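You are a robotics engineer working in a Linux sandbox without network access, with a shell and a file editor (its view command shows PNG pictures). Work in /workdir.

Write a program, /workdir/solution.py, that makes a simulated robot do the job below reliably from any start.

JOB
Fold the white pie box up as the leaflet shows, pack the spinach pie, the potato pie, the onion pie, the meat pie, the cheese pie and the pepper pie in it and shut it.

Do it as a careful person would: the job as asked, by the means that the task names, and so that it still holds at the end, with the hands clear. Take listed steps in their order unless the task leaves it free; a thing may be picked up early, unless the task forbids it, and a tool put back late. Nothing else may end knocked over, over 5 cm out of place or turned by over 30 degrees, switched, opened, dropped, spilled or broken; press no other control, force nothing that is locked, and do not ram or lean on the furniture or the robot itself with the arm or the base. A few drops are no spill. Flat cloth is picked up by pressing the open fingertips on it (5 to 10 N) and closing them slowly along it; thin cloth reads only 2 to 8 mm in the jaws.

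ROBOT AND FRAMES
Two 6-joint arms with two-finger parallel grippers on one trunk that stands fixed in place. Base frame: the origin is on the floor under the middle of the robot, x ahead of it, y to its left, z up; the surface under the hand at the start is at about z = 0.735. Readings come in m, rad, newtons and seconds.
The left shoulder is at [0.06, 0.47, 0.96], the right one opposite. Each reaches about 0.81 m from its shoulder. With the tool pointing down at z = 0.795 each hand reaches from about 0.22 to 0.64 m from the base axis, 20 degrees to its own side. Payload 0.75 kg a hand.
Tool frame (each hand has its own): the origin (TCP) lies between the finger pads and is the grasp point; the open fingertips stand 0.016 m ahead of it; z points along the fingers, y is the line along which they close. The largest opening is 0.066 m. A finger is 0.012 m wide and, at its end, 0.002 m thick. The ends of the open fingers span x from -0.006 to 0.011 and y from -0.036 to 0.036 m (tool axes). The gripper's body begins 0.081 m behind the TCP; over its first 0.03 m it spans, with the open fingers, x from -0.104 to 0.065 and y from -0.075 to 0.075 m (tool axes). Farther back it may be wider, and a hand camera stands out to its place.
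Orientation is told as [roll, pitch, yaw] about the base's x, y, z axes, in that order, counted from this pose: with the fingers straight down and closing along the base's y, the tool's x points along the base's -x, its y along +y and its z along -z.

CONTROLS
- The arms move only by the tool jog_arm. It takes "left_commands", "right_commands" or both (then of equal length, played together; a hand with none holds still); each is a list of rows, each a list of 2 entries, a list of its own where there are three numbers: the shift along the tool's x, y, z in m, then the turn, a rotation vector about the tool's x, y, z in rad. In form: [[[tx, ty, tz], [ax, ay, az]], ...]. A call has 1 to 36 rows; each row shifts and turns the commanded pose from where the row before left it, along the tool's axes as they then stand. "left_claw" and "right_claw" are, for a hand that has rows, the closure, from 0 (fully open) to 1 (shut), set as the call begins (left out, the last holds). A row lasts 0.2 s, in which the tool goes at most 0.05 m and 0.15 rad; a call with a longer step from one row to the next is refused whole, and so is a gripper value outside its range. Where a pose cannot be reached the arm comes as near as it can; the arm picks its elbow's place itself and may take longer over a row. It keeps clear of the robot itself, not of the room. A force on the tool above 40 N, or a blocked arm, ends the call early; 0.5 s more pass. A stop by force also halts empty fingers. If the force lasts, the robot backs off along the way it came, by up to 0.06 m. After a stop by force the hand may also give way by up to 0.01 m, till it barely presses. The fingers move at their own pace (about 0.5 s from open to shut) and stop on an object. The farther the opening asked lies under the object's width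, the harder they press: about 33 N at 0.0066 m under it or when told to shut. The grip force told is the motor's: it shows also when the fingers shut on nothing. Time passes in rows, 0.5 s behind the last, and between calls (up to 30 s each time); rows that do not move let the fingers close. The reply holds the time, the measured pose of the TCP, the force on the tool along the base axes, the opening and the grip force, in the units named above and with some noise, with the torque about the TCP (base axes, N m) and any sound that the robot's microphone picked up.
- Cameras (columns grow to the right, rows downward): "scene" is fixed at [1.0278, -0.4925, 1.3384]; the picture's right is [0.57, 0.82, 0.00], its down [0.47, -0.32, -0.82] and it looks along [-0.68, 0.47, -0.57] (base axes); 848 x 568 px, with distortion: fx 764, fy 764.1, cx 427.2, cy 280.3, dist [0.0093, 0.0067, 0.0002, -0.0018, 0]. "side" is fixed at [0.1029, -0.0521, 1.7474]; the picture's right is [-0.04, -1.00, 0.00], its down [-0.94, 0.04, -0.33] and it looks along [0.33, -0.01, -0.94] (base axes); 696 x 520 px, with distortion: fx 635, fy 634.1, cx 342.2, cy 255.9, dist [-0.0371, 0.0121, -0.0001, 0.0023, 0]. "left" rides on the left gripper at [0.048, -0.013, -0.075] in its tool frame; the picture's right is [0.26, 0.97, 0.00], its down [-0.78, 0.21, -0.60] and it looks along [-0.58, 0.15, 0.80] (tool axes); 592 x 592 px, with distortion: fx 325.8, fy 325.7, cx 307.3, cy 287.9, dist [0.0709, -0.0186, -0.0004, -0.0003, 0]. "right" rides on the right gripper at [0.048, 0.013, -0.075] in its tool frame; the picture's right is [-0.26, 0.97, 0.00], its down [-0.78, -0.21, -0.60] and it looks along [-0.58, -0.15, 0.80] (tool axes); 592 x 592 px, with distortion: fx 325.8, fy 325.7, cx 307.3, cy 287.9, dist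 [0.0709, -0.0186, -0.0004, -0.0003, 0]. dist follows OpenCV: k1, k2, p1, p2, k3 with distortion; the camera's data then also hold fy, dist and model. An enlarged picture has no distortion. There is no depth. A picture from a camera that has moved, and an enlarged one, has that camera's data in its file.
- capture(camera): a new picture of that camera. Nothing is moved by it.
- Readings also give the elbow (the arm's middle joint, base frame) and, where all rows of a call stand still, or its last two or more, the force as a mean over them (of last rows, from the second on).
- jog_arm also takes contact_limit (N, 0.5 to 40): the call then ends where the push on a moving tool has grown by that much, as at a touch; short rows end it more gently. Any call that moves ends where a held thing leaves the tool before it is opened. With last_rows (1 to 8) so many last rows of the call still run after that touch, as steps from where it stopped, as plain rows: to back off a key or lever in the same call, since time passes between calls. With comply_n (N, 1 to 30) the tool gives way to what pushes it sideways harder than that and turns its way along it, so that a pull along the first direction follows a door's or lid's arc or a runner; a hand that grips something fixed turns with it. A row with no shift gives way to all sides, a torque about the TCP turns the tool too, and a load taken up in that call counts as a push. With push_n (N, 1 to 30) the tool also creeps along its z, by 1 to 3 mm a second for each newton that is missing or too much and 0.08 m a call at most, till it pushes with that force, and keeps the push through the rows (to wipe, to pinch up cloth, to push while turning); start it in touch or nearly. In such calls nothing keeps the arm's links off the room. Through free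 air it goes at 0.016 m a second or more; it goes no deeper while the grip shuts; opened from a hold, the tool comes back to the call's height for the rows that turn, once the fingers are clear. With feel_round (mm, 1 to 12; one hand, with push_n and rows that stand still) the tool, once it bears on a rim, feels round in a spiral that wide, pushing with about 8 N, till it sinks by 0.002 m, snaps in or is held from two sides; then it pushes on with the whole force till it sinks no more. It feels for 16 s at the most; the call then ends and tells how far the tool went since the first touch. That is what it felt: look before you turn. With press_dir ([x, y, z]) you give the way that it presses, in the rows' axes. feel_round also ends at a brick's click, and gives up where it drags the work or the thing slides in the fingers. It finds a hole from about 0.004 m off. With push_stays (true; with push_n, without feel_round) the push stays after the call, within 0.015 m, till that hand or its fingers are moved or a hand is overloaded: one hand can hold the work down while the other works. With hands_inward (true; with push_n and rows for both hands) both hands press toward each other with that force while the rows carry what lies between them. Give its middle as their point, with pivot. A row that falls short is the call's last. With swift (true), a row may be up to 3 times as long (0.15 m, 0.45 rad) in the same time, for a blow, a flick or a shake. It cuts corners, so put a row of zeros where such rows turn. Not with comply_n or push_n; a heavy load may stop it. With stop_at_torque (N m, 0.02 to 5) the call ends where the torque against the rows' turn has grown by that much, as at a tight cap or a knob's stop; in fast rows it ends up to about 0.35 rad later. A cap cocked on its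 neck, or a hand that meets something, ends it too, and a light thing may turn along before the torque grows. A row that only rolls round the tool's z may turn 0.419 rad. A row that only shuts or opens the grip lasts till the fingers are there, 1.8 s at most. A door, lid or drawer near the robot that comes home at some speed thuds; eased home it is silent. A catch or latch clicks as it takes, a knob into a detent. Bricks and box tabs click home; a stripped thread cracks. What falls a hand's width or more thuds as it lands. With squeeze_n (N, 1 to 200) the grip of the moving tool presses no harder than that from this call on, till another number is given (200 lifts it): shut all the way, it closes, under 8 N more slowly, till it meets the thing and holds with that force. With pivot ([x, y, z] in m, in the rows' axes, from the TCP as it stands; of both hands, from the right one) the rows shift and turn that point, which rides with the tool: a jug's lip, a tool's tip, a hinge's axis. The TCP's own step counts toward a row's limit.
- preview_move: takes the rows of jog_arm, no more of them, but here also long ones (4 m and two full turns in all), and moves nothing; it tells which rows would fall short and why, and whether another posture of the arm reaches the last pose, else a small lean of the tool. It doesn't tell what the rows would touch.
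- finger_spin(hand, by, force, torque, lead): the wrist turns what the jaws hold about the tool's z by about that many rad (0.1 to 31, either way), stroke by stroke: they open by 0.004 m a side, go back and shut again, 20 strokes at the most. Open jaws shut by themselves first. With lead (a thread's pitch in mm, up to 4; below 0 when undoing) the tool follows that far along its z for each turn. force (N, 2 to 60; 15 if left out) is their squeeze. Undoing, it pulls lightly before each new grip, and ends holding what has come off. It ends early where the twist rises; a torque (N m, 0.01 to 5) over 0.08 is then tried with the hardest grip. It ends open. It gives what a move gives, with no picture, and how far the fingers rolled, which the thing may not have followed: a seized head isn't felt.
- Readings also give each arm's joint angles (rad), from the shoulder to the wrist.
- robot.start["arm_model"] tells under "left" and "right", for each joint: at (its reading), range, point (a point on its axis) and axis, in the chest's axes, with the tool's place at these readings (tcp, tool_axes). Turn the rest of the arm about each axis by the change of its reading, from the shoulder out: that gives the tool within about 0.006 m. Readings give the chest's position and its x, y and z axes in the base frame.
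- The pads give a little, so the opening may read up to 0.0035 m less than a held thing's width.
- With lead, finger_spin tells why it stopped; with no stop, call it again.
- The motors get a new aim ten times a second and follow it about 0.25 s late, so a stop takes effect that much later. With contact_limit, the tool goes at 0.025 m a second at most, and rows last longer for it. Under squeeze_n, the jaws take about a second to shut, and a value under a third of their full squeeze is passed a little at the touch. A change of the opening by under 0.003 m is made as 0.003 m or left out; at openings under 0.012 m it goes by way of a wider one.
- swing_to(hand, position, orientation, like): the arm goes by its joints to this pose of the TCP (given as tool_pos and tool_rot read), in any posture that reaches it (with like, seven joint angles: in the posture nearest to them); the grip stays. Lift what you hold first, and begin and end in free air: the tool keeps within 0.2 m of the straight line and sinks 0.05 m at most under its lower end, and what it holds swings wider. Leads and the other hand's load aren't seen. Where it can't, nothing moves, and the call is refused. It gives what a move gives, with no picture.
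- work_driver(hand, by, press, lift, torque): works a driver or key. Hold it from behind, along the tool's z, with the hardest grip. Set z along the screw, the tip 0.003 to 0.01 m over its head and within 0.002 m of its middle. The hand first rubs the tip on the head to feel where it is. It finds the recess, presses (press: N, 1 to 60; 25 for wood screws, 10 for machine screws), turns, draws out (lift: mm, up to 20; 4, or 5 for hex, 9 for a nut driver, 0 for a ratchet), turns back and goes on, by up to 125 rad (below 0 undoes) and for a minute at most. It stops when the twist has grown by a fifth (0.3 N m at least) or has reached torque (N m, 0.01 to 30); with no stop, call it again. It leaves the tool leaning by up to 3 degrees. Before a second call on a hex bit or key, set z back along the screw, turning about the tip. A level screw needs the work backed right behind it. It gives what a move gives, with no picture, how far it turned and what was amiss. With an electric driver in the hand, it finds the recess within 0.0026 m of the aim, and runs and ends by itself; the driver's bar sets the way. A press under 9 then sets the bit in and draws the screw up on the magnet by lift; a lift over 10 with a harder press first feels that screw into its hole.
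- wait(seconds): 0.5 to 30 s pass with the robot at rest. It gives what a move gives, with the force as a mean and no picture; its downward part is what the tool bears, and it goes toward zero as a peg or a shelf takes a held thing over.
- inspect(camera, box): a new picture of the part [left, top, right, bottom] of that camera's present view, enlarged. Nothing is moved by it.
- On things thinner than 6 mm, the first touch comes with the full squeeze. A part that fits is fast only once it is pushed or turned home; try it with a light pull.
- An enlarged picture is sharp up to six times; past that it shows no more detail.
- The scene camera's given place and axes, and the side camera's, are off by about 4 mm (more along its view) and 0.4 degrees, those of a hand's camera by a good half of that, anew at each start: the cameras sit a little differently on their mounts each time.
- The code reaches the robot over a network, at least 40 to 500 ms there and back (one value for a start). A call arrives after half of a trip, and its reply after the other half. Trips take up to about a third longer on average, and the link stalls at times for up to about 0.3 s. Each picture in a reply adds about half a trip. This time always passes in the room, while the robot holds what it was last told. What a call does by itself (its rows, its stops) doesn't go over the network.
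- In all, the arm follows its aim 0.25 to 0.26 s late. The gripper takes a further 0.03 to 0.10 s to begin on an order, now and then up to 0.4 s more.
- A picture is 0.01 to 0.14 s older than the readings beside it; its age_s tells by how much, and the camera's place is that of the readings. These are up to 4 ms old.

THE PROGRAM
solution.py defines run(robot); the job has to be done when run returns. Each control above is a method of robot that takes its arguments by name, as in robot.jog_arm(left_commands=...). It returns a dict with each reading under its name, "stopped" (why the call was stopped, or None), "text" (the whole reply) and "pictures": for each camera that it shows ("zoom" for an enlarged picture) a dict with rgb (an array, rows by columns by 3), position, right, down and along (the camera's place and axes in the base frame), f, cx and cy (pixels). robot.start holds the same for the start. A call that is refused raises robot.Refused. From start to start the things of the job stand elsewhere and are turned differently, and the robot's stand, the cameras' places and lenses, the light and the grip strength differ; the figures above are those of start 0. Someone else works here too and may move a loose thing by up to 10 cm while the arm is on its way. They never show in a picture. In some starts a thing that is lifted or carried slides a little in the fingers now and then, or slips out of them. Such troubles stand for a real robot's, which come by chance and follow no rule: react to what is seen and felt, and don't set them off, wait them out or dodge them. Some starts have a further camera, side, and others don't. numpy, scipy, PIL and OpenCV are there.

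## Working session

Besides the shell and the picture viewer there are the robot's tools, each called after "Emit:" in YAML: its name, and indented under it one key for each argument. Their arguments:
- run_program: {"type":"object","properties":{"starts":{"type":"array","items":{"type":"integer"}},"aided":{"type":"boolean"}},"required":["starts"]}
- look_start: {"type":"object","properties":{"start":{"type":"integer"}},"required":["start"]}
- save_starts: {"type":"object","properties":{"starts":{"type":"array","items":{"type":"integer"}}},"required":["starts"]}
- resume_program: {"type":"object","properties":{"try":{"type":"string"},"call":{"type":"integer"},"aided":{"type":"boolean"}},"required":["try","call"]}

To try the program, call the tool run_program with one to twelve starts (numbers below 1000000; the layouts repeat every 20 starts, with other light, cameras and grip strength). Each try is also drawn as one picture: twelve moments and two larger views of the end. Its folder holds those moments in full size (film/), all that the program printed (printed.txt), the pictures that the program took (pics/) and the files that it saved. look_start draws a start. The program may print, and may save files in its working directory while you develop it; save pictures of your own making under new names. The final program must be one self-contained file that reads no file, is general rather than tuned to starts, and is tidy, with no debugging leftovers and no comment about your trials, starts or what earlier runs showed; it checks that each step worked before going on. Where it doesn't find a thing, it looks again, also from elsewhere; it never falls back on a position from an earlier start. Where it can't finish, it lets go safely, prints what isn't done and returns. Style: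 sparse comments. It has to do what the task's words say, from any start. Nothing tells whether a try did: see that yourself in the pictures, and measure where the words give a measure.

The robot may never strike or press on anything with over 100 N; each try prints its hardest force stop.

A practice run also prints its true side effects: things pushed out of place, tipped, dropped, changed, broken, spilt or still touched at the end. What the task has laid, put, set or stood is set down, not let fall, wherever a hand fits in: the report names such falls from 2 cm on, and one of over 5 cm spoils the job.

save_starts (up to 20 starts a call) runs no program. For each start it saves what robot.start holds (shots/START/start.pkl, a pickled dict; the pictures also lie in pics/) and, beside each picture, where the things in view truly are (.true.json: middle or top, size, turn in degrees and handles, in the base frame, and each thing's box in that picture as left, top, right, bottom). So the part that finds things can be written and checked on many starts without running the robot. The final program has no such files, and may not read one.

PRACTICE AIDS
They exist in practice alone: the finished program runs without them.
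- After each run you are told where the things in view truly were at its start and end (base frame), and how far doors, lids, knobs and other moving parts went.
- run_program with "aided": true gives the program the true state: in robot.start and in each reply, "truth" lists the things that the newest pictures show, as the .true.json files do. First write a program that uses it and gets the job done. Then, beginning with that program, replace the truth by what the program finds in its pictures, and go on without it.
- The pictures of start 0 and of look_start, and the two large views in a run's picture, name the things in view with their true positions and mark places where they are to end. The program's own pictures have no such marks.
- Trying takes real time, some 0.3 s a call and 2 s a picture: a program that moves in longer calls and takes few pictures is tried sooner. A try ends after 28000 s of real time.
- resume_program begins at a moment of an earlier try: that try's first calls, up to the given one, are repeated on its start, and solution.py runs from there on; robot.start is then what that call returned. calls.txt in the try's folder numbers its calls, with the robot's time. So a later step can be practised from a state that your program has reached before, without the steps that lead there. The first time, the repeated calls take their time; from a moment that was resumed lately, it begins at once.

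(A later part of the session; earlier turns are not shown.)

```bash
cd /workdir && cat src/c_see.py src/d_arm.py src/e_cal.py
```

```text
def edge_peaks(strength, steps):
    """Sub-pixel place and height of the strongest response in each row."""
    k = np.clip(strength.argmax(1), 1, strength.shape[1] - 2)
    i = np.arange(len(k))
    a, b, c = strength[i, k - 1], strength[i, k], strength[i, k + 1]
    shift = np.clip(0.5 * (a - c) / np.minimum(a - 2 * b + c, -1e-6), -1, 1)
    return steps[k] + shift * (steps[1] - steps[0]), b


def finger_edges(opening):
    """Points on the outline that the fingers show to their own camera, and the outline's direction there."""
    pts, along = [], []
    near, far = np.array([0.0079, opening / 2, TIP]), np.array([-0.0016, opening / 2, TIP])
    for s in (-1, 1):
        for start, way, spread, flip in ((near, -EX, np.linspace(0.0015, 0.008, 7), 1),
                                         (far, np.array([-0.357, 0.096, -1]), np.linspace(0.002, 0.035, 12), 1),
                                         (near + 0.0031 * EY, np.array([0.201, 0.438, -1]),
                                          np.linspace(0.002, 0.025, 10), -1)):
            pts += [(start + way * t) * [1, s, 1] for t in spread]
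            along += [way * [1, s, 1] * flip * s] * len(spread)
    return np.array(pts), np.array(along)


def fit_mount(views, mount, opening):
    """Corrects the camera's place on the hand by where the open fingers appear."""
    P, along = finger_edges(opening)
    X, t = inv(mount), np.zeros(3)
    images = [cv2.GaussianBlur(v.rgb[..., 0].astype(np.float32), (0, 0), 0.7) for v in views]
    for reach in (22, 14, 8, 4, 3):
        px = views[0].pixels(apply(X, P + t))
        d = views[0].pixels(apply(X, P + t + along * 0.0005)) - px
        n = np.c_[-d[:, 1], d[:, 0]] / np.linalg.norm(d, axis=1)[:, None]
        steps = np.arange(-reach - 1, reach + 1.1, 0.5)
        found = []
        for image in images:
            profile = np.minimum(sample(image, px[:, None] + steps[:, None] * n[:, None]), 200)
            rise = (profile[:, 4:] - profile[:, :-4]) * (profile[:, :-4].min(1, keepdims=True) < 80)
            found.append(edge_peaks(rise * np.clip((130 - profile[:, :-4]) / 30, 0, 1), steps[2:-2]))

        def misfit(x):
            moved = ((views[0].pixels(apply(X, P + x)) - px) * n).sum(1)
            return np.r_[np.concatenate([(moved - at)[height > 20] for at, height in found]), x / 0.01]
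        t = least_squares(misfit, t, loss='cauchy', f_scale=max(0.4, reach / 6), x_scale=0.001).x
    return pose(-t) @ mount


def card_votes(view, camera, P):
    """+1 where the points P look like white card, -1 where like wood, 0 where hidden or unseen."""
    Q = apply(inv(camera), P)
    px = view.pixels(Q)
    rgb = sample(cv2.GaussianBlur(view.rgb, (0, 0), 1), px).astype(np.float32) + 4
    vote = np.clip((0.72 - np.log(rgb[..., 0] / rgb[..., 2])) / 0.2, -1, 1)
    lit = np.where(vote > 0, np.clip((rgb[..., 1] - 85) / 30, 0, 1), np.clip((rgb[..., 0] - 65) / 25, 0, 1))
    return vote * lit * (view.within(px) & (Q[..., 2] > 0.03))


def find_blank(views, table):
    """Rough place of the flat blank from (view, camera pose) pairs, and how well it matches (0 to 1)."""
    cell, half = 0.005, 80
    xs, ys = np.arange(-0.25, 1.1, cell), np.arange(-0.7, 0.85, cell)
    P = np.stack(list(np.meshgrid(xs, ys)) + [np.full((len(ys), len(xs)), table + CARD)], -1)
    votes = np.clip(sum(card_votes(v, T, P) for v, T in views), -1, 1).astype(np.float32)
    best = (-1.0, None)
    for yaw in np.radians(np.arange(-180, 180, 3)):
        R = rotv(EZ * yaw)[:2, :2]
        shape = np.zeros((2 * half + 1,) * 2, np.uint8)
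        for _, _, outline in PANELS.values():
            cv2.fillConvexPoly(shape, np.round((outline @ R.T / cell + half) * 16).astype(np.int32), 1, shift=4)
        disc = cv2.getStructuringElement(cv2.MORPH_ELLIPSE, (11, 11))
        ring, core = cv2.dilate(shape, disc) - shape, cv2.erode(shape, disc)
        kernel = (shape - 0.7 * core - ring).astype(np.float32)
        _, score, _, (i, j) = cv2.minMaxLoc(cv2.matchTemplate(votes, kernel, cv2.TM_CCORR))
        score /= np.abs(kernel).sum()
        if score > best[0]:
            best = (score, pose([xs[i + half], ys[j + half], table + CARD / 2], rotv(EZ * yaw)))
    return best[1], best[0]


FLAT_POINTS = np.vstack([np.c_[p[cut], np.full(cut.sum(), CARD / 2)] for p, _, cut in EDGES.values()])
FLAT_NORMALS = np.vstack([np.c_[n[cut], np.zeros(cut.sum())] for _, n, cut in EDGES.values()])


def image_normals(view, Q, along, outward):
    px = view.pixels(Q)
    d = view.pixels(Q + 0.0005 * along) - px
    n = np.c_[d[:, 1], -d[:, 0]] / (np.linalg.norm(d, axis=1)[:, None] + 1e-9)
    return px, n * np.where(((view.pixels(Q + 0.0005 * outward) - px) * n).sum(1) < 0, -1, 1)[:, None]


def fit_flat(view, C, reaches=(40, 30, 20, 12, 8, 5, 4, 3)):
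    """Fits C, the flat blank's pose in the camera's frame, to its outline; also gives the matched edge points."""
    image = cv2.GaussianBlur(view.rgb.astype(np.float32), (0, 0), 0.7)
    for reach in reaches:
        Q = apply(C, FLAT_POINTS)
        px, n = image_normals(view, Q, np.cross(EZ, FLAT_NORMALS) @ C[:3, :3].T, FLAT_NORMALS @ C[:3, :3].T)
        steps = np.arange(-reach - 3, reach + 3.1, 0.5)
        profile = sample(image, px[:, None] + steps[:, None] * n[:, None])
        beyond = profile[:, np.minimum(np.arange(len(steps) - 4) + 10, len(steps) - 1)]
        wood = (beyond[..., 0] > (55 if reach > 5 else 42)) & (beyond[..., 0] > 1.45 * beyond[..., 2])
        drop = (profile[:, :-4, 2] - profile[:, 4:, 2]) * (1 - 0.3 * np.abs(steps[2:-2]) / reach)
        at, height = edge_peaks(drop * (wood | (reach < 6) & (beyond[..., 0] > 60)), steps[2:-2])
        target = px + at[:, None] * n
        ok = (height > 22) & view.within(target, 4) & view.within(px, 4) & (Q[:, 2] > 0.03)
        P, target, n = FLAT_POINTS[ok], target[ok], n[ok]

        def misfit(x):
            moved = view.pixels(apply(pose(x[:3], rotv(x[3:])) @ C, P))
            return np.r_[((moved - target) * n).sum(1), x[:3] * (reach * 100 if reach > 8 else 50), x[3:] * 10]
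        fit = least_squares(misfit, np.zeros(6), loss='cauchy', f_scale=max(0.6, reach / 5),
                            x_scale=[0.001] * 3 + [0.005] * 3, max_nfev=15)
        C = pose(fit.x[:3], rotv(fit.x[3:])) @ C
    good = np.abs(fit.fun[:-6]) < 1.0
    return C, (P[good], target[good], n[good]), good.mean() if len(good) else 0.0


STIFFNESS = np.array([140.0, 265.0, 260.0, 55.0, 80.0, 10.0])


# By how much a joint trails its aim: a bias, its friction, and the growth of both with the hand's reach.
LAG = np.array([[0, 2.3, 0, 0], [-8, 20, -48, 26], [0, 6.7, 0, 0], [0, 3, 0, 0], [0, 3.8, 0, 0], [0, 3, 0, 0]]) / 1000
LAG_SPREAD = np.array([[1.5, 0.6, 0, 0], [5, 1.5, 20, 4], [4, 0.7, 15, 0], [8, 0.5, 0, 0], [4, 0.6, 0, 0], [8, 0.5, 0, 0]]) / 1000


class Trouble(Exception):
    pass


class Arm:
    """One arm: its command, what it reads, where it truly is, and the friction by which it trails."""

    def __init__(self, name, start):
        self.name = name
        self.chain = Chain(start['arm_model'][name], np.array(start['chest position']))
        self.offset, self.base, self.hand = np.zeros(6), np.eye(4), np.eye(4)
        self.lag, self.lag_cov = LAG.copy(), np.array([np.diag(s) ** 2 for s in LAG_SPREAD])
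        self.heading, self.touch = np.zeros(6), TIP * EZ
        self.take(start)
        self.cmd, self.q_cmd, self.q_goal = self.read.copy(), self.q.copy(), self.q.copy()
        self.mount = inv(self.read) @ View(start['pictures'][name]).T

    def take(self, reply):
        self.read = pose(reply[self.name + '_tool_pos'],
                         Rot.from_euler('xyz', reply[self.name + '_tool_rot']).as_matrix() @ DOWN)
        self.q = self.chain.ik(self.read, np.array(reply[self.name + '_joint angles'])[self.chain.keep])[0]
        self.opening = reply[self.name + '_opening']

    def true(self, q):
        return self.base @ self.chain.fk(q + self.offset) @ self.hand

    @property
    def at(self):
        return self.true(self.q)

    @property
    def goal(self):
        return self.true(self.q_goal)

    @property
    def camera(self):
        return self.at @ self.mount

    def set_errors(self, x):
        self.offset, self.base, self.hand = x[:6], pose(x[6:9], rotv(x[9:12])), pose(x[12:15], rotv(x[15:18]))

    def solve(self, T, q):
        q, miss = self.chain.ik(inv(self.base) @ T @ inv(self.hand), q + self.offset)
        return q - self.offset, miss

    def posture(self, T):
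        """Joint angles for a pose with the elbow up and the wrist bent down; None if there are none."""
        for twist, roll in product((0.0, 1.4, -1.4), (0.0, 2.0, -2.0)):
            q, miss = self.solve(T, np.array([0.7, 0.6, 1.4, twist, 1.0, roll]))
            if miss < 0.001 and q[4] > 0:
                return q
        return None

    def joints(self, path):
        """Joint angles along a path of true poses."""
        out, q = [], self.q_goal
        for T in path:
            q, miss = self.solve(T, q)
            if miss > 0.004:
                raise Trouble(f'the {self.name} hand cannot reach {T[:3, 3].round(3).tolist()} {q.round(2).tolist()}')
            out.append(q)
        return out

    def aims(self, qs, forces):
        """Joint aims that lead each moving joint by its friction, and by the force that the fingertips are to give."""
        out = []
        for q, force in zip(qs, forces):
            self.heading = np.clip(self.heading + (q - self.q_goal) / 0.001, -1, 1)
            self.q_goal, self.force = q, np.asarray(force, float)
            T, J = self.chain.jac(q)
            give = J.T @ np.r_[force, np.cross(T[:3, :3] @ self.touch, force)] / STIFFNESS
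            if force[2] < -1:
                self.heading[1:3] = np.sign(give[1:3])
            out.append(q + (self.lag * self.lag_terms(J)).sum(1) + give)
        return out

    def lag_terms(self, J):
        reach = -J[2, 1] - 0.48
        return np.c_[np.ones(6), self.heading, np.full(6, reach), self.heading * reach]

    def learn(self):
        """Updates the friction estimate after a move through free air."""
        for j, h in enumerate(self.lag_terms(self.chain.jac(self.q)[1])):
            P = self.lag_cov[j] + np.diag([LAG_SPREAD[j, 0] * 0.35, 0, 0, 0]) ** 2
            noise = 0.002 if abs(self.moved[j]) > 0.003 else 0.002 + self.lag[j, 1]
            gain = P @ h / (h @ P @ h + noise ** 2)
            self.lag[j] += gain * np.clip(self.q_cmd[j] - self.q[j] - h @ self.lag[j], -0.03, 0.03)
            self.lag_cov[j] = P - np.outer(gain, h @ P)


def padded(items, count):
    return items + [items[-1]] * (count - len(items))


class Rig:
    """Both arms, moved in true poses."""

    def __init__(self, robot):
        self.robot = robot
        self.left, self.right = Arm('left', robot.start), Arm('right', robot.start)
        self.arms = (self.left, self.right)
        self.reply = robot.start

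    def take(self, reply):
        self.reply = reply
        for arm in self.arms:
            arm.take(reply)

    def play(self, joints, claws=None, forces=None, free=True, rest=1, **options):
        """Plays lists of joint angles, one a row, for one arm or both."""
        count = max(len(qs) for qs in joints.values())
        aims, before = {}, {arm: arm.q for arm in joints}
        for arm, qs in joints.items():
            push = list(np.reshape((forces or {}).get(arm, np.zeros(3)), (-1, 3)))
            aims[arm] = [arm.q_cmd] + arm.aims(padded(qs, count + rest), padded(push, count + rest))
        rows = {arm: [] for arm in joints}
        for i in range(count + rest):
            parts = 1
            for arm, qs in aims.items():
                D = inv(arm.chain.fk(qs[i])) @ arm.chain.fk(qs[i + 1])
                parts = max(parts, np.linalg.norm(D[:3, 3]) / 0.045, np.linalg.norm(logr(D[:3, :3])) / 0.135)
            parts = int(np.ceil(parts))
            for arm, qs in aims.items():
                for k in range(parts):
                    arm.q_cmd = qs[i] + (qs[i + 1] - qs[i]) * (k + 1) / parts
                    T = arm.chain.fk(arm.q_cmd)
                    D, arm.cmd = inv(arm.cmd) @ T, T
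                    rows[arm].append([D[:3, 3].tolist(), logr(D[:3, :3]).tolist()])
        for first in range(0, max(len(r) for r in rows.values()), 36):
            call = {arm.name + '_commands': r[first:first + 36] for arm, r in rows.items()}
            call.update({arm.name + '_claw': float(c) for arm, c in (claws or {}).items()})
            self.take(self.robot.jog_arm(**call, **options))
            if 'out of reach' in self.reply['text']:
                log('short:', self.reply['text'][:300])
            if self.reply['stopped']:
                log('stopped:', str(self.reply['stopped'])[:120])
                if 'force' in str(self.reply['stopped']) and 'contact_limit' not in options:
                    raise Trouble('a hand ran into something')
                for arm in joints:
                    arm.cmd, arm.q_cmd, arm.q_goal = arm.read.copy(), arm.q.copy(), arm.q.copy()
                    arm.lag_cov[:, 0, 0] += 0.006 ** 2
                return False
        if free and not forces:
            for arm in joints:
                arm.moved = arm.q - before[arm]
                arm.learn()
        return True

    def follow(self, paths, **options):
        return self.play({arm: arm.joints(path) for arm, path in paths.items()}, **options)

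    def go(self, arm, *stops, step=0.03, claw=None, force=None, **options):
        """Moves one hand in straight lines through the given poses."""
        path, T = [], arm.goal
        for stop in stops:
            path += line(T, stop, step, min(0.12, step * 8))
            T = stop
        return self.follow({arm: path}, claws=None if claw is None else {arm: claw},
                           forces=None if force is None else {arm: force}, **options)

    def swing(self, goals, claws=None, rest=1):
        """Moves hands to poses by their joints; for free air."""
        ends = {arm: arm.posture(T) for arm, T in goals.items()}
        for arm, q in ends.items():
            if q is None:
                raise Trouble(f'the {arm.name} hand cannot reach {np.round(goals[arm][:3, 3], 3)}')
        n = max(int(np.max(np.abs(q - arm.q_goal) / [0.06, 0.06, 0.08, 0.12, 0.12, 0.12])) + 1 for arm, q in ends.items())
        return self.play({arm: list(np.linspace(arm.q_goal, q, n + 1)[1:]) for arm, q in ends.items()}, claws, rest=rest)

    def settle(self, arm, T, within=0.0012, tries=3):
        for _ in range(tries):
            if np.linalg.norm(arm.at[:3, 3] - T[:3, 3]) < within:
                break
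            arm.q_goal = arm.q.copy()
            self.go(arm, T, step=0.01)

    def grip(self, arm, claw, rows=3, **options):
        return self.play({arm: [arm.q_goal] * rows}, claws={arm: claw}, free=False, rest=0, **options)

    def picture(self, name):
        return View(self.robot.capture(camera=name)['pictures'][name])


ERROR_SPREAD = np.array([0.03, 0.03, 0.03, 0.07, 0.07, 0.07] + [0.006] * 3 + [0.008] * 3 + [0.0004] * 3 + [0.004] * 3)


def flat_pose(x, y, yaw):
    return pose([x, y, TABLE + CARD / 2], rotv(EZ * yaw))


def yaw_of(T):
    return np.arctan2(T[1, 0], T[0, 0])


class Survey:
    """Finds the arms' errors, and the blank's place, from the hands' pictures of the flat blank."""

    def __init__(self, arms):
        self.arms = arms
        self.errors = {arm: np.zeros(len(ERROR_SPREAD)) for arm in arms}
        self.places, self.shots = [], []

    def moved(self, box):
        self.places.append(np.array([box[0, 3], box[1, 3], yaw_of(box)]))

    @property
    def box(self):
        return flat_pose(*self.places[-1])

    def add(self, arm, view, guess, reaches):
        """Takes a picture in if the outline fits it; gives the blank's pose in the camera's frame, or None."""
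        C, (P, target, n), share = fit_flat(view, inv(arm.camera) @ guess, reaches)
        if share < 0.85 or len(P) < 80:
            return None

        def misfit(x):
            return ((view.pixels(apply(C @ pose(x[:3], rotv(x[3:])), P)) - target) * n).sum(1)
        J = np.array([misfit(1e-5 * e) - misfit(-1e-5 * e) for e in np.eye(6)]).T / 2e-5
        centre = apply(inv(C), np.zeros(3))
        A = np.block([[np.eye(3), np.cross(np.eye(3), centre).T * -1], [np.zeros((3, 3)), np.eye(3)]])
        cov = np.linalg.inv(J.T @ J + np.eye(6)) + A @ np.diag([0.0005] * 3 + [0.002] * 3) ** 2 @ A.T
        self.shots.append((arm, arm.q.copy(), len(self.places) - 1, C, np.linalg.cholesky(np.linalg.inv(cov)).T))
        return C

    def solve(self):
        size = len(ERROR_SPREAD)

        def unpack(x):
            for i, arm in enumerate(self.arms):
                self.errors[arm] = x[i * size:(i + 1) * size] * ERROR_SPREAD
                arm.set_errors(self.errors[arm])
            return x[2 * size:].reshape(-1, 3)

        def misfit(x):
            places = unpack(x)
            out = [x[:2 * size], (places - self.places).ravel()]
            for arm, q, place, C, weight in self.shots:
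                D = inv(arm.true(q) @ arm.mount @ C) @ flat_pose(*places[place])
                out.append(weight @ np.r_[D[:3, 3], logr(D[:3, :3])])
            return np.concatenate(out)
        x = np.r_[np.concatenate([self.errors[arm] / ERROR_SPREAD for arm in self.arms]), np.ravel(self.places)]
        fit = least_squares(misfit, x, loss='soft_l1', f_scale=2.5, x_scale='jac', max_nfev=15)
        self.places = list(unpack(fit.x))
        return np.sqrt(np.mean(fit.fun[len(x):] ** 2))
```

```bash
cd /workdir && cat src/f_job.py src/g_fold.py
```

```text
FINGER = np.array([0.0031, 0.0, TIP])
PARK = {'left': pose([0.33, 0.36, 0.98], aim(-40, 0)), 'right': pose([0.33, -0.33, 0.98], aim(40, 0))}




def finger_points(opening, length=0.06):
    """Points on the edges of both fingers, in the tool's frame."""
    t = np.arange(0, length, 0.002)
    return np.vstack([np.c_[x, s * y, TIP - t] for s in (-1, 1) for x in (-0.0016 - 0.357 * t, 0.0079 + 0.2 * t)
                      for y in (opening / 2 + 0.096 * t, opening / 2 + 0.002 + 0.44 * t)])


def lowest_point(R, opening):
    """The middle of the fingertips' lowest edge."""
    P = finger_points(opening, 0.001)
    height = P @ R[2]
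    return P[height < height.min() + 0.0005].mean(0)


class Job:
    def __init__(self, robot):
        self.rig = Rig(robot)
        self.left, self.right = self.rig.arms
        self.fixed = {name: View(p) for name, p in robot.start['pictures'].items() if name in ('scene', 'side')}
        self.survey = Survey(self.rig.arms)
        self.state, self.held = {}, {}

    @property
    def box(self):
        return placed(self.state)['floor']

    def lies_at(self, T):
        self.state.update(x=T[0, 3], y=T[1, 3], yaw=np.degrees(yaw_of(T)))

    def calibrate(self):
        rig, survey = self.rig, self.survey
        views = [View(p) for p in rig.robot.start['pictures'].values()]
        self.lies_at(find_blank([(v, v.T) for v in views], TABLE)[0])
        survey.moved(self.box)
        for arm, s, other in ((self.left, 1, self.right), (self.right, -1, self.left)):
            rig.swing({other: PARK[other.name]})
            seen = []
            x0, y0 = min(self.box[0, 3], 0.45), self.box[1, 3] if s > 0 else min(self.box[1, 3] - 0.04, 0.0)
            for x, y, z, heading, lean, roll in ((-0.09, 0.02, 0.95, -15, 5, 0), (-0.06, 0.07, 0.88, -10, 15, 0),
                                                 (-0.02, 0.02, 0.86, -50, 20, -100), (0.03, -0.03, 0.87, -70, 25, -160),
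                                                 (0.05, 0.0, 0.86, -70, 30, -30), (-0.02, 0.0, 0.86, -90, 25, 0),
                                                 (-0.06, 0.08, 0.87, -125, 20, 20)):
                rig.swing({arm: pose([x0 + x, y0 + y * s, z], aim(heading * s, lean, roll * s))}, rest=2)
                view = rig.picture(arm.name)
                seen.append(view)
                if len(seen) == 1:
                    arm.mount = fit_mount(seen, inv(arm.read) @ view.T, arm.opening)
                    guess = find_blank([(view, arm.camera)], TABLE)[0]
                else:
                    guess = survey.box
                if survey.add(arm, view, guess, (30, 20, 12, 8, 5, 4, 3)) is not None:
                    rms = survey.solve()
                    log(arm.name, len(survey.shots), round(rms, 2), survey.places[-1] * [1000, 1000, 57.3])
            arm.mount = fit_mount(seen, arm.mount, arm.opening)
            survey.solve()
            log(arm.name, survey.errors[arm] * 1000)
        self.lies_at(survey.box)

    def tip(self, u, v, z, R, point=FINGER):
        """The tool pose that puts a point of the fingers at (u, v) on the box and z over the table, in mm."""
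        R = self.box[:3, :3] @ R
        return pose(apply(self.box, [u / 1000, v / 1000, z / 1000 - CARD / 2]) - R @ point, R)

    def where(self, arm, point=FINGER):
        return (apply(inv(self.box), apply(arm.at, point)) + [0, 0, CARD / 2]) * 1000

    def move(self, *changes, pace=1.0, **options):
        """Takes the box through the given states; each hand that holds a panel goes with it."""
        paths = {arm: [] for arm in self.held}
        for change in changes:
            start, frames = self.state, placed(self.state)
            now = {arm: inv(frames[panel]) @ (paths[arm][-1] if paths[arm] else arm.goal)
                   for arm, (panel, _) in self.held.items()}

            def hands(s):
                frames = placed(between(start, change, s))
                return {arm: frames[panel] @ blend(now[arm], local, s) for arm, (panel, local) in self.held.items()}
            probes = [hands(s) for s in np.linspace(0, 1, 5)]
            count = max(sum(len(line(a[arm], b[arm], 0.003, 0.022)) for a, b in zip(probes, probes[1:])) for arm in paths)
            count = int(np.ceil(count / 5 / pace))
            for i in range(count):
                for arm, T in hands((i + 1) / count).items():
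                    paths[arm].append(T)
            self.state = between(start, change, 1)
        return self.rig.follow(paths, free=False, **options)

    def clasp(self, name, along, radius, skew=0.0, flip=1):
        """A tool pose on a panel: the fingers on both faces, pointing at its crease from radius mm."""
        R = rotv(EZ * np.radians(skew)) @ np.c_[-flip * EY, flip * EZ, -EX]
        return crease(name, along) @ pose(EX * radius / 1000 - R @ FINGER, R)

    def take(self, arm, name, local, bent=0.0, opening=0.052, standoff=0.055, via=(), look=True):
        """Grips a panel by its faces, which bends it by the given angle."""
        def stops():
            F = placed(self.state)[name]
            end = F @ turn_about(*PANELS[name][1], np.radians(bent)) @ local
            astride = pose(apply(F @ local, FINGER) - apply(end, FINGER)) @ end
            away = F[:3, :3] @ local[:3, 2] * -standoff
            return pose(away) @ astride, pose(away * 0.8) @ astride, astride, end
        rig = self.rig
        for stop in via:
            rig.swing({arm: stop}, rest=0)
        rig.swing({arm: stops()[0]}, claws={arm: 1 - opening / 0.066})
        if look:
            self.look(arm, f'take {name}')
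        rig.go(arm, *stops()[1:3], step=0.015)
        rig.go(arm, stops()[3], claw=1, free=False, rest=2)
        log('take', name, arm.opening)
        self.state[name], self.held[arm] = self.state.get(name, 0.0) + bent, (name, local)

    def against(self, name, state, R, along, radius, opening=0.0, level=False, finger=1):
        """The tool pose in which a fingertip, radius mm from a panel's crease, touches its outer face."""
        F = placed(state)[name]
        spot = apply(F @ crease(name, along), EX * radius / 1000)
        T = pose(spot - R @ (FINGER + finger * EY * opening / 2), R)
        fingers = finger_points(opening)
        fingers = fingers[finger * fingers[:, 1] >= 0] if opening else fingers
        way = F[:3, 2] * [1, 1, not level]
        for _ in range(3):
            P = apply(inv(F) @ T, fingers)
            depth = P[_inside(PANELS[name][2], P[:, :2], 0.001), 2].max(initial=-0.004) + CARD / 2
            T = pose(-way * depth / (way @ way)) @ T
        return T

    def let_go(self, arm, opening=0.03, standoff=0.055):
        del self.held[arm]
        self.rig.grip(arm, 1 - opening / 0.066, rows=2)
        self.rig.go(arm, back(arm.goal, standoff), step=0.018)

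    def press(self, spots, force, opening=0.03):
        """Sets fingertips on the flat card, at (u, v, tool axes) for each hand, and presses."""
        rig = self.rig
        at = {arm: self.tip(u, v, 3, self.box[:3, :3].T @ R, lowest_point(R, opening)) for arm, (u, v, R) in spots.items()}
        rig.swing({arm: up(T, 0.075) for arm, T in at.items()}, claws={arm: 1 - opening / 0.066 for arm in at})
        rig.follow({arm: line(arm.goal, up(T, 0.012), 0.022) + line(up(T, 0.012), T, 0.005) for arm, T in at.items()}, free=False)
        rig.follow({arm: [T] * 2 for arm, T in at.items()}, forces={arm: -EZ * force for arm in at})

    def lift(self, *arms):
        self.rig.follow({arm: line(arm.goal, up(arm.goal, 0.08), 0.022) for arm in arms}, free=False)

    def drag(self, x, y):
        """Slides the flat blank square to a new place under the fingertips of both hands."""
        spots = {self.right: (-40, -130, aim(50, 15)), self.left: (30, 170, aim(-35, 10))}
        self.press(spots, 6)
        local = {arm: apply(inv(self.box), arm.goal[:3, 3]) for arm in spots}
        goal = flat_pose(x, y, 0)
        way = line(self.box, goal, 0.014, 0.045)
        pull = 3 * unit(goal[:3, 3] - self.box[:3, 3] + 1e-9) - 6 * EZ
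        self.rig.follow({arm: [pose(apply(B, local[arm]), spots[arm][2]) for B in way] for arm in spots},
                        forces={arm: pull for arm in spots})
        self.lies_at(goal)
        self.lift(*spots)


STATION = dict(x=0.41, y=0.055, yaw=0.0, rise=0.0)
SET = 0.575
FOLD = 146


class Folding(Job):
    def take_lip(self, edge):
        rig, arm = self.rig, self.left
        self.drag(STATION['x'], edge - 0.322)
        rig.swing({self.right: PARK['right'], arm: self.tip(0, 290, 110, aim(-90, 10))}, claws={arm: 0.4})
        B = flatlook(self, arm)
        if B is not None:
            self.lies_at(B)
        self.take(arm, 'lip', self.clasp('lip', 0, 11, flip=-1), bent=12, opening=0.04,
                  via=[self.tip(0, 390, 90, aim(-90, 65, -90))], look=False)
        self.move(dict(back=5.5, lid=5.5, lip=2))

    def raise_side(self, s):
        arm, name = self.right, ('side', s)
        level, tilted = dict(STATION, roll=0, back=5.5, lid=5.5, lip=2), dict(STATION, back=0, lid=0, lip=0)
        if s > 0:
            self.move(dict(STATION, x=0.43, roll=15), dict(tilted, x=0.425, roll=30), dict(x=0.345, roll=75))
            self.take(arm, name, self.clasp(name, -70, 22, -17, 1), bent=12)
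            self.move({**tilted, name: 60, 'x': 0.35, 'roll': 75}); self.move({name: FOLD, 'x': 0.413, 'roll': 40})
            peek(self, 'folded', (50, 0, 0), 0.2)
            self.rig.robot.wait(seconds=4)
            self.move({name: FOLD * SET, 'x': 0.373, 'roll': 62})
            self.let_go(arm)
            self.rig.swing({arm: pose([0.33, -0.2, 0.98], aim(40, 10))})
            peek(self, 'off', (50, 0, 0), 0.2)
            self.move(dict(x=0.425, roll=30), dict(level, x=0.42))
        else:
            self.move(dict(tilted, x=0.42, roll=-30), dict(x=0.42, roll=-58))
            self.take(arm, name, self.clasp(name, -74, 27, 20, -1), bent=12)
            self.move({**tilted, name: 60, 'x': 0.42, 'roll': -30}); self.move({**level, name: 110, 'x': 0.39}); self.move({name: FOLD - 2, 'x': 0.375})
            peek(self, 'folded', (-50, 0, 0), 0.2)
            self.rig.robot.wait(seconds=4)
            self.move({name: FOLD * SET, **STATION})
            self.let_go(self.left, 0.02, 0.06)
            self.state.update(back=0, lid=0, lip=0)
            self.lift(self.left)
            self.let_go(arm)
            peek(self, 'off', (0, 80, 0), 0.3)

    def push_ear(self, arm, name, R, to=165, radius=30, height=17):
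        rig, side = self.rig, ('side', name[1])
        start, wall = self.state.get(name, 0.0), self.state[side]
        path = []
        for angle in np.linspace(start - 18, to, 18):
            give = 4 * max(0, angle - 90) / 75
            state = {**self.state, name: angle, side: wall - give}
            path.append(self.against(name, state, self.box[:3, :3] @ R, name[1] * (91.5 + height), radius, level=True))
        rig.swing({arm: up(path[0], 0.06)}, claws={arm: 1}, rest=0)
        rig.go(arm, path[0], step=0.02, rest=0)
        rig.follow({arm: path}, free=False)
        peek(self, f'{name}', (60 * name[1], 100 if name[0] == 'heel' else -100, 0), 0.13)
        rig.robot.wait(seconds=4)
        rig.follow({arm: path[:-10:-1] + line(path[-9], up(path[-9], 0.06), 0.02)}, free=False)
        self.state[name] = to * SET
        peek(self, 'off', (60 * name[1], 100 if name[0] == 'heel' else -100, 0), 0.13)

    def square(self, arm, name, R):
        end = self.against(name, {**self.state, name: 97}, self.box[:3, :3] @ R, -70, 22, level=True)
        start = pose(self.box[:3, 0] * name[1] * 0.028) @ end
        self.rig.go(arm, up(start, 0.05), start, step=0.025, rest=0)
        self.rig.go(arm, end, step=0.006, free=False)
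        peek(self, 'square', (60 * name[1], -100, 0), 0.13)
        self.rig.go(arm, start, up(start, 0.05), step=0.02, free=False, rest=0)
        self.state[name] = 82

    def fold_ears(self):
        left, right = self.left, self.right
        self.rig.swing({left: self.tip(20, 170, 110, aim(-60, 22))}, rest=0)
        self.press({right: (0, -30, aim(88, 38))}, 8, 0.066)
        self.push_ear(left, ('heel', 1), aim(-60, 22), radius=33)
        self.push_ear(left, ('heel', -1), aim(-85, 22), radius=33)
        self.lift(right)
        self.look(left, 'heels')
        checkpoint(self, 'c')

    def fold_front_ears(self):
        left, right = self.left, self.right
        self.rig.swing({right: self.tip(0, -150, 110, aim(60, 20))})
        self.press({left: (0, 35, aim(-90, 35))}, 8, 0.066)
        self.push_ear(right, ('ear', 1), aim(70, 28), 142, radius=37)
        self.square(right, ('side', 1), aim(70, 28))
        self.push_ear(right, ('ear', -1), aim(85, 20), 142, radius=35)
        self.lift(left)
        self.look(right, 'ears')

    def raise_front(self):
        left, right, wall = self.left, self.right, ('side', -1)
        self.rig.swing({right: self.tip(-55, -200, 120, aim(95, 30, 90))}, rest=0)
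        self.take(left, wall, self.clasp(wall, 52, 18, -28, 1), bent=82 - self.state[wall], opening=0.04)
        self.move({**STATION, 'y': 0.08, 'roll': -25, wall: 88})
        peek(self, 'tilted', (-50, -100, 0), 0.2)
        self.take(right, 'inner', self.clasp('inner', -50, 17, 5, 1), bent=35, opening=0.04, standoff=0.045)
        peek(self, 'taken', (-50, -100, 0), 0.2)
        self.move({**STATION, 'roll': 0, wall: 91, 'front': 50, 'inner': 5}, {'front': 88, 'inner': 0})
        peek(self, 'up', (-50, -100, 0), 0.2)
        self.rig.robot.wait(seconds=3)
        self.move({'front': 55})
        self.let_go(right, 0.03, 0.04)
        peek(self, 'off', (-50, -100, 0), 0.2)


    def roll_front(self):
        rig, arm, left = self.rig, self.right, self.left

        def push(front, bend, lean, opening, radius=27):
            state = {**self.state, 'front': front, 'top': bend / 2, 'inner': bend / 2}
            return self.against('inner', state, self.box[:3, :3] @ aim(90, lean, 90), -40, radius, opening)
        rig.follow({left: [left.goal] * 2}, forces={left: -8 * EZ})
        start = push(self.state['front'] - 4, 0, 40, 0.04, 36)
        start = pose(self.box[:3, :3] @ [0, -0.012, 0]) @ start
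        rig.go(arm, up(start, 0.05), start, claw=1 - 0.04 / 0.066)
        peek(self, 'start', (-30, -100, 0), 0.15)
        path = [push(f, 0, 40 - (f - 40) / 10, 0.04, 36 - (f - 40) / 5.5) for f in np.linspace(self.state['front'], 90, 6)]
        rig.follow({arm: path}, free=False)
        peek(self, 'front', (-30, -100, 0), 0.15)
        rig.follow({arm: [push(90, b, 35 - b / 20, 0.04) for b in np.linspace(15, 100, 6)]}, free=False)
        peek(self, 'b100', (-30, -100, 0), 0.15)
        for bend, lean, opening in ((135, 24, 0.03), (160, 12, 0.02), (180, 0, 0.007)):
            rig.go(arm, push(90, bend, lean, opening), step=0.005, claw=1 - opening / 0.066 if bend < 180 else 1, free=False, rest=2)
            peek(self, f'b{bend} {arm.opening}', (-30, -100, 0), 0.15)
        log(arm.opening)
```

```bash
cd /workdir && cat src/x_dev.py src/x_exp.py src/x_flaps1.py build.sh go.sh res.sh dry.py
```

```text
import pickle, base64, json, time
from PIL import Image
LOG = open('log.txt', 'w')
np.set_printoptions(suppress=True, precision=1, linewidth=200)


def log(*a):
    print(*a, file=LOG, flush=True)


class Counted:
    def __init__(self, robot, n=0):
        self.robot, self.n, self.start, self.Refused, self.truth = robot, n, robot.start, robot.Refused, {}

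    def __getattr__(self, name):
        def call(**kw):
            r = getattr(self.robot, name)(**kw)
            self.n += 1
            for t in r.get('truth') or []:
                self.truth[t['name'].replace('white pie box', '').strip()] = dict(t, n=self.n)
            heard = [l for l in r['text'].splitlines() if any(w in l.lower() for w in ('sound', 'hear', 'click', 'thud', 'crack'))]
            if heard:
                log('#', self.n, heard)
            return r
        return call


def checkpoint(job, name):
    robot, job.rig.robot = job.rig.robot, None
    reply, job.rig.reply = job.rig.reply, None
    for v in job.fixed.values():
        v.rgb = None
    pickle.dump((robot.n, flatten(job)), open(f'ck_{name}.pkl', 'wb'))
    job.rig.robot, job.rig.reply = robot, reply
    log('CHECKPOINT', name, robot.n)


def flatten(job):
    import io

    class P(pickle.Pickler):
        def persistent_id(self, o):
            return o.__name__ if isinstance(o, type) and globals().get(o.__name__) is o and o.__name__ in OWN else None
    f = io.BytesIO()
    P(f, 2).dump(job)
    return f.getvalue()


OWN = ('Job', 'Folding', 'Rig', 'Arm', 'Chain', 'View', 'Survey', 'Tracker')


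def restore(robot, text):
    import io

    class U(pickle.Unpickler):
        def persistent_load(self, name):
            return globals()[name]
    n, blob = pickle.loads(base64.b64decode(text))
    job = U(io.BytesIO(blob)).load()
    job.rig.robot = Counted(robot, n); job.rig.reply = robot.start or {'right_grip_force': 0, 'left_grip_force': 0}
    if not hasattr(job, 'state'):
        B = job.__dict__['box']; job.state = dict(x=B[0, 3], y=B[1, 3], yaw=np.degrees(yaw_of(B))); job.held = {}
    for a in job.rig.arms:
        if a.lag.shape[1] == 2:
            old, a.lag, a.lag_cov = a.lag, LAG.copy(), np.array([np.diag(s) ** 2 for s in LAG_SPREAD])
            a.lag[:, 0] = old[:, 0]
            a.touch = TIP * EZ
    return job


def peek(job, tag, centre=(0, 0, 0), span=0.2, cam='side'):
    """Enlarged picture round a point of the box, and the true angles."""
    r = job.rig.robot
    v = job.fixed[cam]
    Q = apply(inv(v.T), apply(job.box, np.array(centre) / 1000))
    c, w = v.pixels(Q), v.f[0] * span / Q[2]
    box = [int(max(0, c[0] - w)), int(max(0, c[1] - w * .75)), int(min(v.size[0], c[0] + w)), int(min(v.size[1], c[1] + w * .75))]
    im = r.inspect(camera=cam, box=box)['pictures']['zoom']['rgb'].copy()
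    now = {k: t['now'] for k, t in r.truth.items() if 'now' in t and t['n'] == r.n and abs(t['now']) > 0.4}
    b = r.truth.get('', {})
    cv2.putText(im, f'{r.n} {tag}', (5, 22), 0, 0.7, (0, 255, 0), 2)
    Image.fromarray(im).save(f'peek_{r.n:04d}.jpg', quality=88)
    if b:
        log('@', r.n, tag, short({k: v for k, v in truestate(job).items() if isinstance(k, str) and k in 'x y yaw' or any(NAMES.get(n) == k and t['n'] == r.n for n, t in r.truth.items())}), 'z', round(b['centre'][2] * 1000 - job.box[2, 3] * 1000), 'tilt', b['tilt'])


TRACE = []
_take = Rig.take


def _traced(self, reply):
    _take(self, reply)
    for a in self.arms:
        TRACE.append((self.robot.n if hasattr(self.robot, 'n') else 0, a.name, a.q_cmd.copy(), a.q.copy(), a.chain.jac(a.q)[1],
                      np.r_[reply.get(a.name + '_mean force', reply[a.name + '_ft_force']), reply[a.name + '_wrist_torque']]))


Rig.take = _traced


def run(robot):
    try:
        experiment(robot)
    except Exception:
        import traceback
        log(traceback.format_exc())
        print('EXC')
    pickle.dump(TRACE, open('trace.pkl', 'wb'))


def handpeek(job, arm, tag, centre, span=0.03):
    if not hasattr(job, 'lens'):
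        job.lens = {}
    if arm.name not in job.lens:
        job.lens[arm.name] = View(job.rig.robot.capture(camera=arm.name)['pictures'][arm.name])
    v = job.lens[arm.name]
    v.T, v.rgb = arm.camera, None
    job.fixed[arm.name] = v
    peek(job, tag, centre, span, arm.name)
    del job.fixed[arm.name]




def wforce(arm, K=np.eye(4)):
    T, J = arm.chain.jac(arm.q)
    tau = STIFFNESS * (arm.q_cmd - arm.q - (arm.lag * arm.lag_terms(J)).sum(1))
    r = T[:3, :3] @ arm.touch
    A = J.T @ np.vstack([np.eye(3), np.cross(r, np.eye(3)).T])
    W = np.array([1 / .4, 1 / 4., 1 / 1.5, 1 / .05, 1 / .15, 1 / .05])
    return K[:3, :3].T @ np.linalg.lstsq(A * W[:, None], tau * W, rcond=None)[0]


def wtorque(arm, K=np.eye(4)):
    """Moment that the wrist gives about its centre."""
    T, J = arm.chain.jac(arm.q)
    tau = STIFFNESS * (arm.q_cmd - arm.q - (arm.lag * arm.lag_terms(J)).sum(1))
    return (K[:3, :3].T @ np.linalg.solve(J[3:, 3:].T, tau[3:]) * 100).round()


NAMES = {'front wall': 'front', 'wall top': 'top', 'inner wall': 'inner', 'back wall': 'back', 'lid': 'lid', 'lid flap': 'lip'}
for _s, _n in ((-1, 'left'), (1, 'right')):
    NAMES.update({_n + ' side': ('side', _s), _n + ' front ear': ('ear', _s), _n + ' back ear': ('heel', _s), _n + ' lid wing': ('wing', _s)})


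def short(state):
    return ' '.join(f"{k if isinstance(k, str) else k[0] + '-+'[k[1] > 0]}={v * (1000 if k in ('x', 'y') else 1):.{1 if k in ('x', 'y', 'yaw') else 0}f}" for k, v in state.items() if abs(v) > 1.5 or k in ('x', 'y', 'yaw'))


def truestate(job):
    r = job.rig.robot
    t = r.truth['']
    state = {NAMES[k]: v['now'] for k, v in r.truth.items() if k in NAMES}
    state.update(x=t['centre'][0], y=t['centre'][1], yaw=t['yaw'])
    axes = [np.array(v['axis']) for k, v in r.truth.items() if v['n'] == r.n and k in ('front wall', 'wall top', 'inner wall', 'back wall', 'lid', 'lid flap')]
    if axes:
        a = axes[0] * np.sign(axes[0][0])
        if t['tilt'] < 5:
            state['yaw'] = (np.degrees(np.arctan2(a[1], a[0])) + t['yaw']) / 2
    return state


def truebox(job):
    job.state = {**job.state, 'roll': 0, 'pitch': 0, **truestate(job)}


def snap(job, arm, tag=''):
    """Hand picture kept with its true camera pose and the true state, for work on the vision."""
    v = job.rig.picture(arm.name)
    r = job.rig.robot
    now = {k: t['now'] for k, t in r.truth.items() if 'now' in t}
    pickle.dump(dict(rgb=v.rgb, f=v.f, c=v.c, dist=v.dist, camera=arm.camera, at=arm.at, opening=arm.opening, box=job.box, state=dict(job.state), now=now,
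                     truth=r.truth.get(''), arm=arm.name, tag=tag), open(f'snap_{r.n:04d}.pkl', 'wb'))
    return v




def flatlook(job, arm, reaches=(20, 12, 8, 5, 4, 3)):
    v = snap(job, arm, 'flat')
    C, (P, _, _), share = fit_flat(v, inv(arm.camera) @ job.box, reaches)
    B = arm.camera @ C
    log('look', arm.name, B[:3, 3] * 1000, np.degrees(logr(B[:3, :3])), round(share, 2), len(P))
    return B


def _look(job, arm, tag=''):
    snap(job, arm, tag)
    r = job.rig.robot
    if '' not in r.truth:
        return
    t = r.truth['']
    new = truestate(job)
    if t['tilt'] > 5:
        key = 'roll' if abs(job.state.get('roll', 0)) > abs(job.state.get('pitch', 0)) else 'pitch'
        new[key] = t['tilt'] * np.sign(job.state[key])
    job.state = {**job.state, **new, 'rise': 0}
    job.state['rise'] = max(0, t['centre'][2] - job.box[2, 3] - 0.001)
    log('look', r.n, tag, short(job.state), round(job.state['rise'] * 1000))


Job.look = _look


def flatten_flap(self, name, along, skew, flip):
    rig, arm = self.rig, self.left
    self.take(arm, name, self.clasp(name, along, 20, skew, flip), bent=85 - self.state[name], opening=0.05, standoff=0.045)
    peek(self, 'taken', (0, 250, 0), 0.2)
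    self.move({name: 140}, pace=1.5, forces={arm: -2 * EZ})
    peek(self, 'bent', (0, 250, 0), 0.2)
    local = self.held.pop(arm)[1]

    def fork(tool, fold, opening):
        R = (placed({**self.state, name: tool})[name] @ local)[:3, :3]
        return self.against(name, {**self.state, name: fold}, R, along, 22, opening, finger=-flip)
    rig.follow({arm: [fork(136, 140, 0.013), fork(129, 143, 0.013), fork(122, 147, 0.013)]}, claws={arm: 1 - 0.013 / 0.066}, forces={arm: -5 * EZ})
    peek(self, 'fork', (0, 250, 0), 0.2)
    rig.follow({arm: [fork(t, f, 0.022) for t, f in np.linspace((117, 150), (92, 175), 6)]}, claws={arm: 1 - 0.022 / 0.066}, forces={arm: -8 * EZ})
    peek(self, 'flat', (0, 250, 0), 0.2)
    rig.robot.wait(seconds=4)
    way = [fork(92, f, 0.03) for f in (160, 140, 120, 100, 90)]
    rig.follow({arm: way + line(way[-1], up(way[-1], 0.05))}, claws={arm: 1 - 0.03 / 0.066}, free=False)
    self.state[name] = 100
    peek(self, 'off', (0, 250, 0), 0.2)


def experiment(robot):
    job = self = restore(robot, STATE); job.__class__ = Folding; rig = job.rig
    right, left = self.right, self.left
    self.let_go(right, 0.04, 0.06)
    flatten_flap(self, ('wing', -1), 240, -15, F1)
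    rig.swing({left: self.tip(0, 260, 110, aim(-90, 8))})
    flatten_flap(self, ('wing', 1), 235, -18, F2)
    rig.swing({left: self.tip(0, 260, 110, aim(-90, 8))})
    flatten_flap(self, 'lip', 0, 0, F3)
    self.look(left, 'flaps')
    checkpoint(job, 'i')
F1,F2,F3=1,-1,1


def experiment(robot):
    job = self = restore(robot, STATE); job.__class__ = Folding; rig = job.rig
    right, left = self.right, self.left
    self.state.update(top=80, inner=100, front=90)
    rig.go(left, up(left.goal, 0.03), up(back(left.goal, 0.05), 0.05))
    rig.grip(right, 0.7, squeeze_n=200)
    rig.go(right, self.tip(-25, -93.1, 20, aim(90, 0, 90)), step=0.01)
    rig.grip(right, 1)
    rig.swing({left: self.tip(0, 250, 220, aim(-90, 30))}, claws={left: 0.3})
    self.look(left, 'clicked')
    self.held[right] = ('front', inv(placed(self.state)['front']) @ right.goal)
    self.move({**STATION, 'pitch': -16, 'y': 0.0, 'x': 0.44, 'back': -2, 'lid': -1})
    checkpoint(job, 'g')
    for name, x, local in ((('wing', -1), 0.44, self.clasp(('wing', -1), 288, 19, -68, F1)), (('wing', 1), 0.39, self.clasp(('wing', 1), 288, 19, 68, F2)),
                        ('lip', 0.40, self.clasp('lip', 0, 17, 0, F3))):
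        self.move({'x': x})
        self.take(left, name, local, bent=5, opening=0.045, standoff=0.06)
        peek(self, 'taken', (0, 250, 0), 0.2)
        self.move({name: 108}, pace=1.5)
        peek(self, 'bent', (0, 250, 0), 0.2)
        rig.robot.wait(seconds=2)
        self.move({name: 63}, pace=1.5)
        self.let_go(left, 0.02, 0.06)
        peek(self, 'off', (0, 250, 0), 0.2)
    rig.swing({left: self.tip(0, 250, 120, aim(-90, 30))}, claws={left: 0.3})
    self.move({'pitch': 0, 'y': -0.01, 'x': 0.39, 'back': 0, 'lid': 0})
    self.look(left, 'flaps')
    checkpoint(job, 'h')
F1,F2,F3=-1,1,-1
#!/bin/bash
# build.sh [checkpoint.pkl]
cd /workdir; cat src/[a-w]_*.py src/x_dev.py > solution.py
if [ -n "$1" ]; then echo "STATE='$(base64 -w0 $1)'" >> solution.py; python3 -c "import pickle;print('call',pickle.load(open('$1','rb'))[0])"; fi
cat ${2:-src/x_exp.py} >> solution.py; python3 -m py_compile solution.py
#!/bin/bash
cd /workdir; ./build.sh "$@"; python3 dry.py 2>&1 | grep -E "^tight|^#|line .* in [a-z_]+$|Trouble:|dry ok|Error" | grep -v "dry.py" | tail -${N:-25}
#!/bin/bash
cd /workdir; tail -n ${N:-80} $(ls -d runs/* | tail -1)/log.txt | cut -c1-260; python3 show.py "$@"
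# kinematic dry run of an experiment that starts from a checkpoint
import os,sys,runpy,numpy as np
os.makedirs('/tmp/dry',exist_ok=True); os.chdir('/tmp/dry')
src=open('/workdir/solution.py').read()
G={'__name__':'sol'}; exec(compile(src,'solution.py','exec'),G)
class Fake:
    Refused=Exception; start={}; n=0; rows=0
    def reply(self):
        r={'t':0,'text':'','stopped':None,'pictures':{'zoom':{'rgb':np.zeros((30,40,3),np.uint8)}}}
        for a in JOB.rig.arms:
            T=a.chain.fk(a.q_goal); q=np.zeros(7); q[a.chain.keep]=a.q_goal
            r[a.name+'_tool_pos']=T[:3,3]; r[a.name+'_tool_rot']=G['Rot'].from_matrix(T[:3,:3]@G['DOWN']).as_euler('xyz')
            r[a.name+'_joint angles']=q; r[a.name+'_opening']=self.op.get(a.name,a.opening)
            r[a.name+'_ft_force']=np.zeros(3); r[a.name+'_grip_force']=0; r[a.name+'_wrist_torque']=np.zeros(3)
        return r
    op={}
    def jog_arm(self,**k):
        self.n+=1; self.rows+=max(len(k.get(h+'_commands',[])) for h in('left','right'))
        for h in('left','right'):
            if h+'_claw' in k: self.op[h]=0.066*(1-k[h+'_claw']) if k[h+'_claw']<1 else 0.002
        return self.reply()
    def wait(self,**k): return self.reply()
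    def capture(self,**k): return self.reply()
    def inspect(self,**k): return self.reply()
_r=G['restore']
def restore(robot,text):
    global JOB
    JOB=_r(robot,text); return JOB
G['restore']=restore
G['truestate']=lambda j:j.state; G['truebox']=G['log']=lambda *a:None; G['checkpoint']=lambda *a:None
G['peek']=G['handpeek']=G['snap']=lambda *a,**k:None
G['flatlook']=lambda *a,**k:None; G['Job'].look=lambda *a,**k:None
sys.path.insert(0,'/workdir'); import clear
_m=G['Job'].move
def move(self,*ch,**k):
    global MOVE
    MOVE=(dict(self.state),ch); r=_m(self,*ch,**k); MOVE=None; return r
MOVE=None; G['Job'].move=move
_p=G['Rig'].play
def play(self,joints,claws=None,*a,**k):
    n=max(len(q) for q in joints.values()); worst={}
    ops={m:(0.066*(1-claws[m]) if claws and m in claws else m.opening) for m in self.arms}
    prev={m:m.q_goal for m in self.arms}; jump=0
    for i in range(n):
        qs={m:(joints[m][min(i,len(joints[m])-1)] if m in joints else m.q_goal) for m in self.arms}
        jump=max(jump,*[np.abs(qs[m]-prev[m]).max() for m in qs]); prev=qs
        st=JOB.state if not MOVE else G['between'](MOVE[0],MOVE[1][0],(i+1)/n) if len(MOVE[1])==1 else None
        for key,v in clear.check(G,JOB,qs,ops,st).items(): worst[key]=min(worst.get(key,9),v)
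    bad={key:round(v*1000) for key,v in worst.items() if v<0.011}
    if jump>0.3: bad['jump']=round(jump,2)
    if bad:
        fr=sys._getframe(1); where=[]
        while fr and fr.f_code.co_name!='<module>':
            if fr.f_code.co_name not in('follow','go','swing','grip','settle','move'): where.append(f'{fr.f_code.co_name}:{fr.f_lineno}')
            fr=fr.f_back
        print('tight',' '.join(where[:2]),bad)
    return _p(self,joints,claws,*a,**k)
G['Rig'].play=play
f=Fake(); G['experiment'](f); print('dry ok',f.n,'calls',f.rows,'rows')
```

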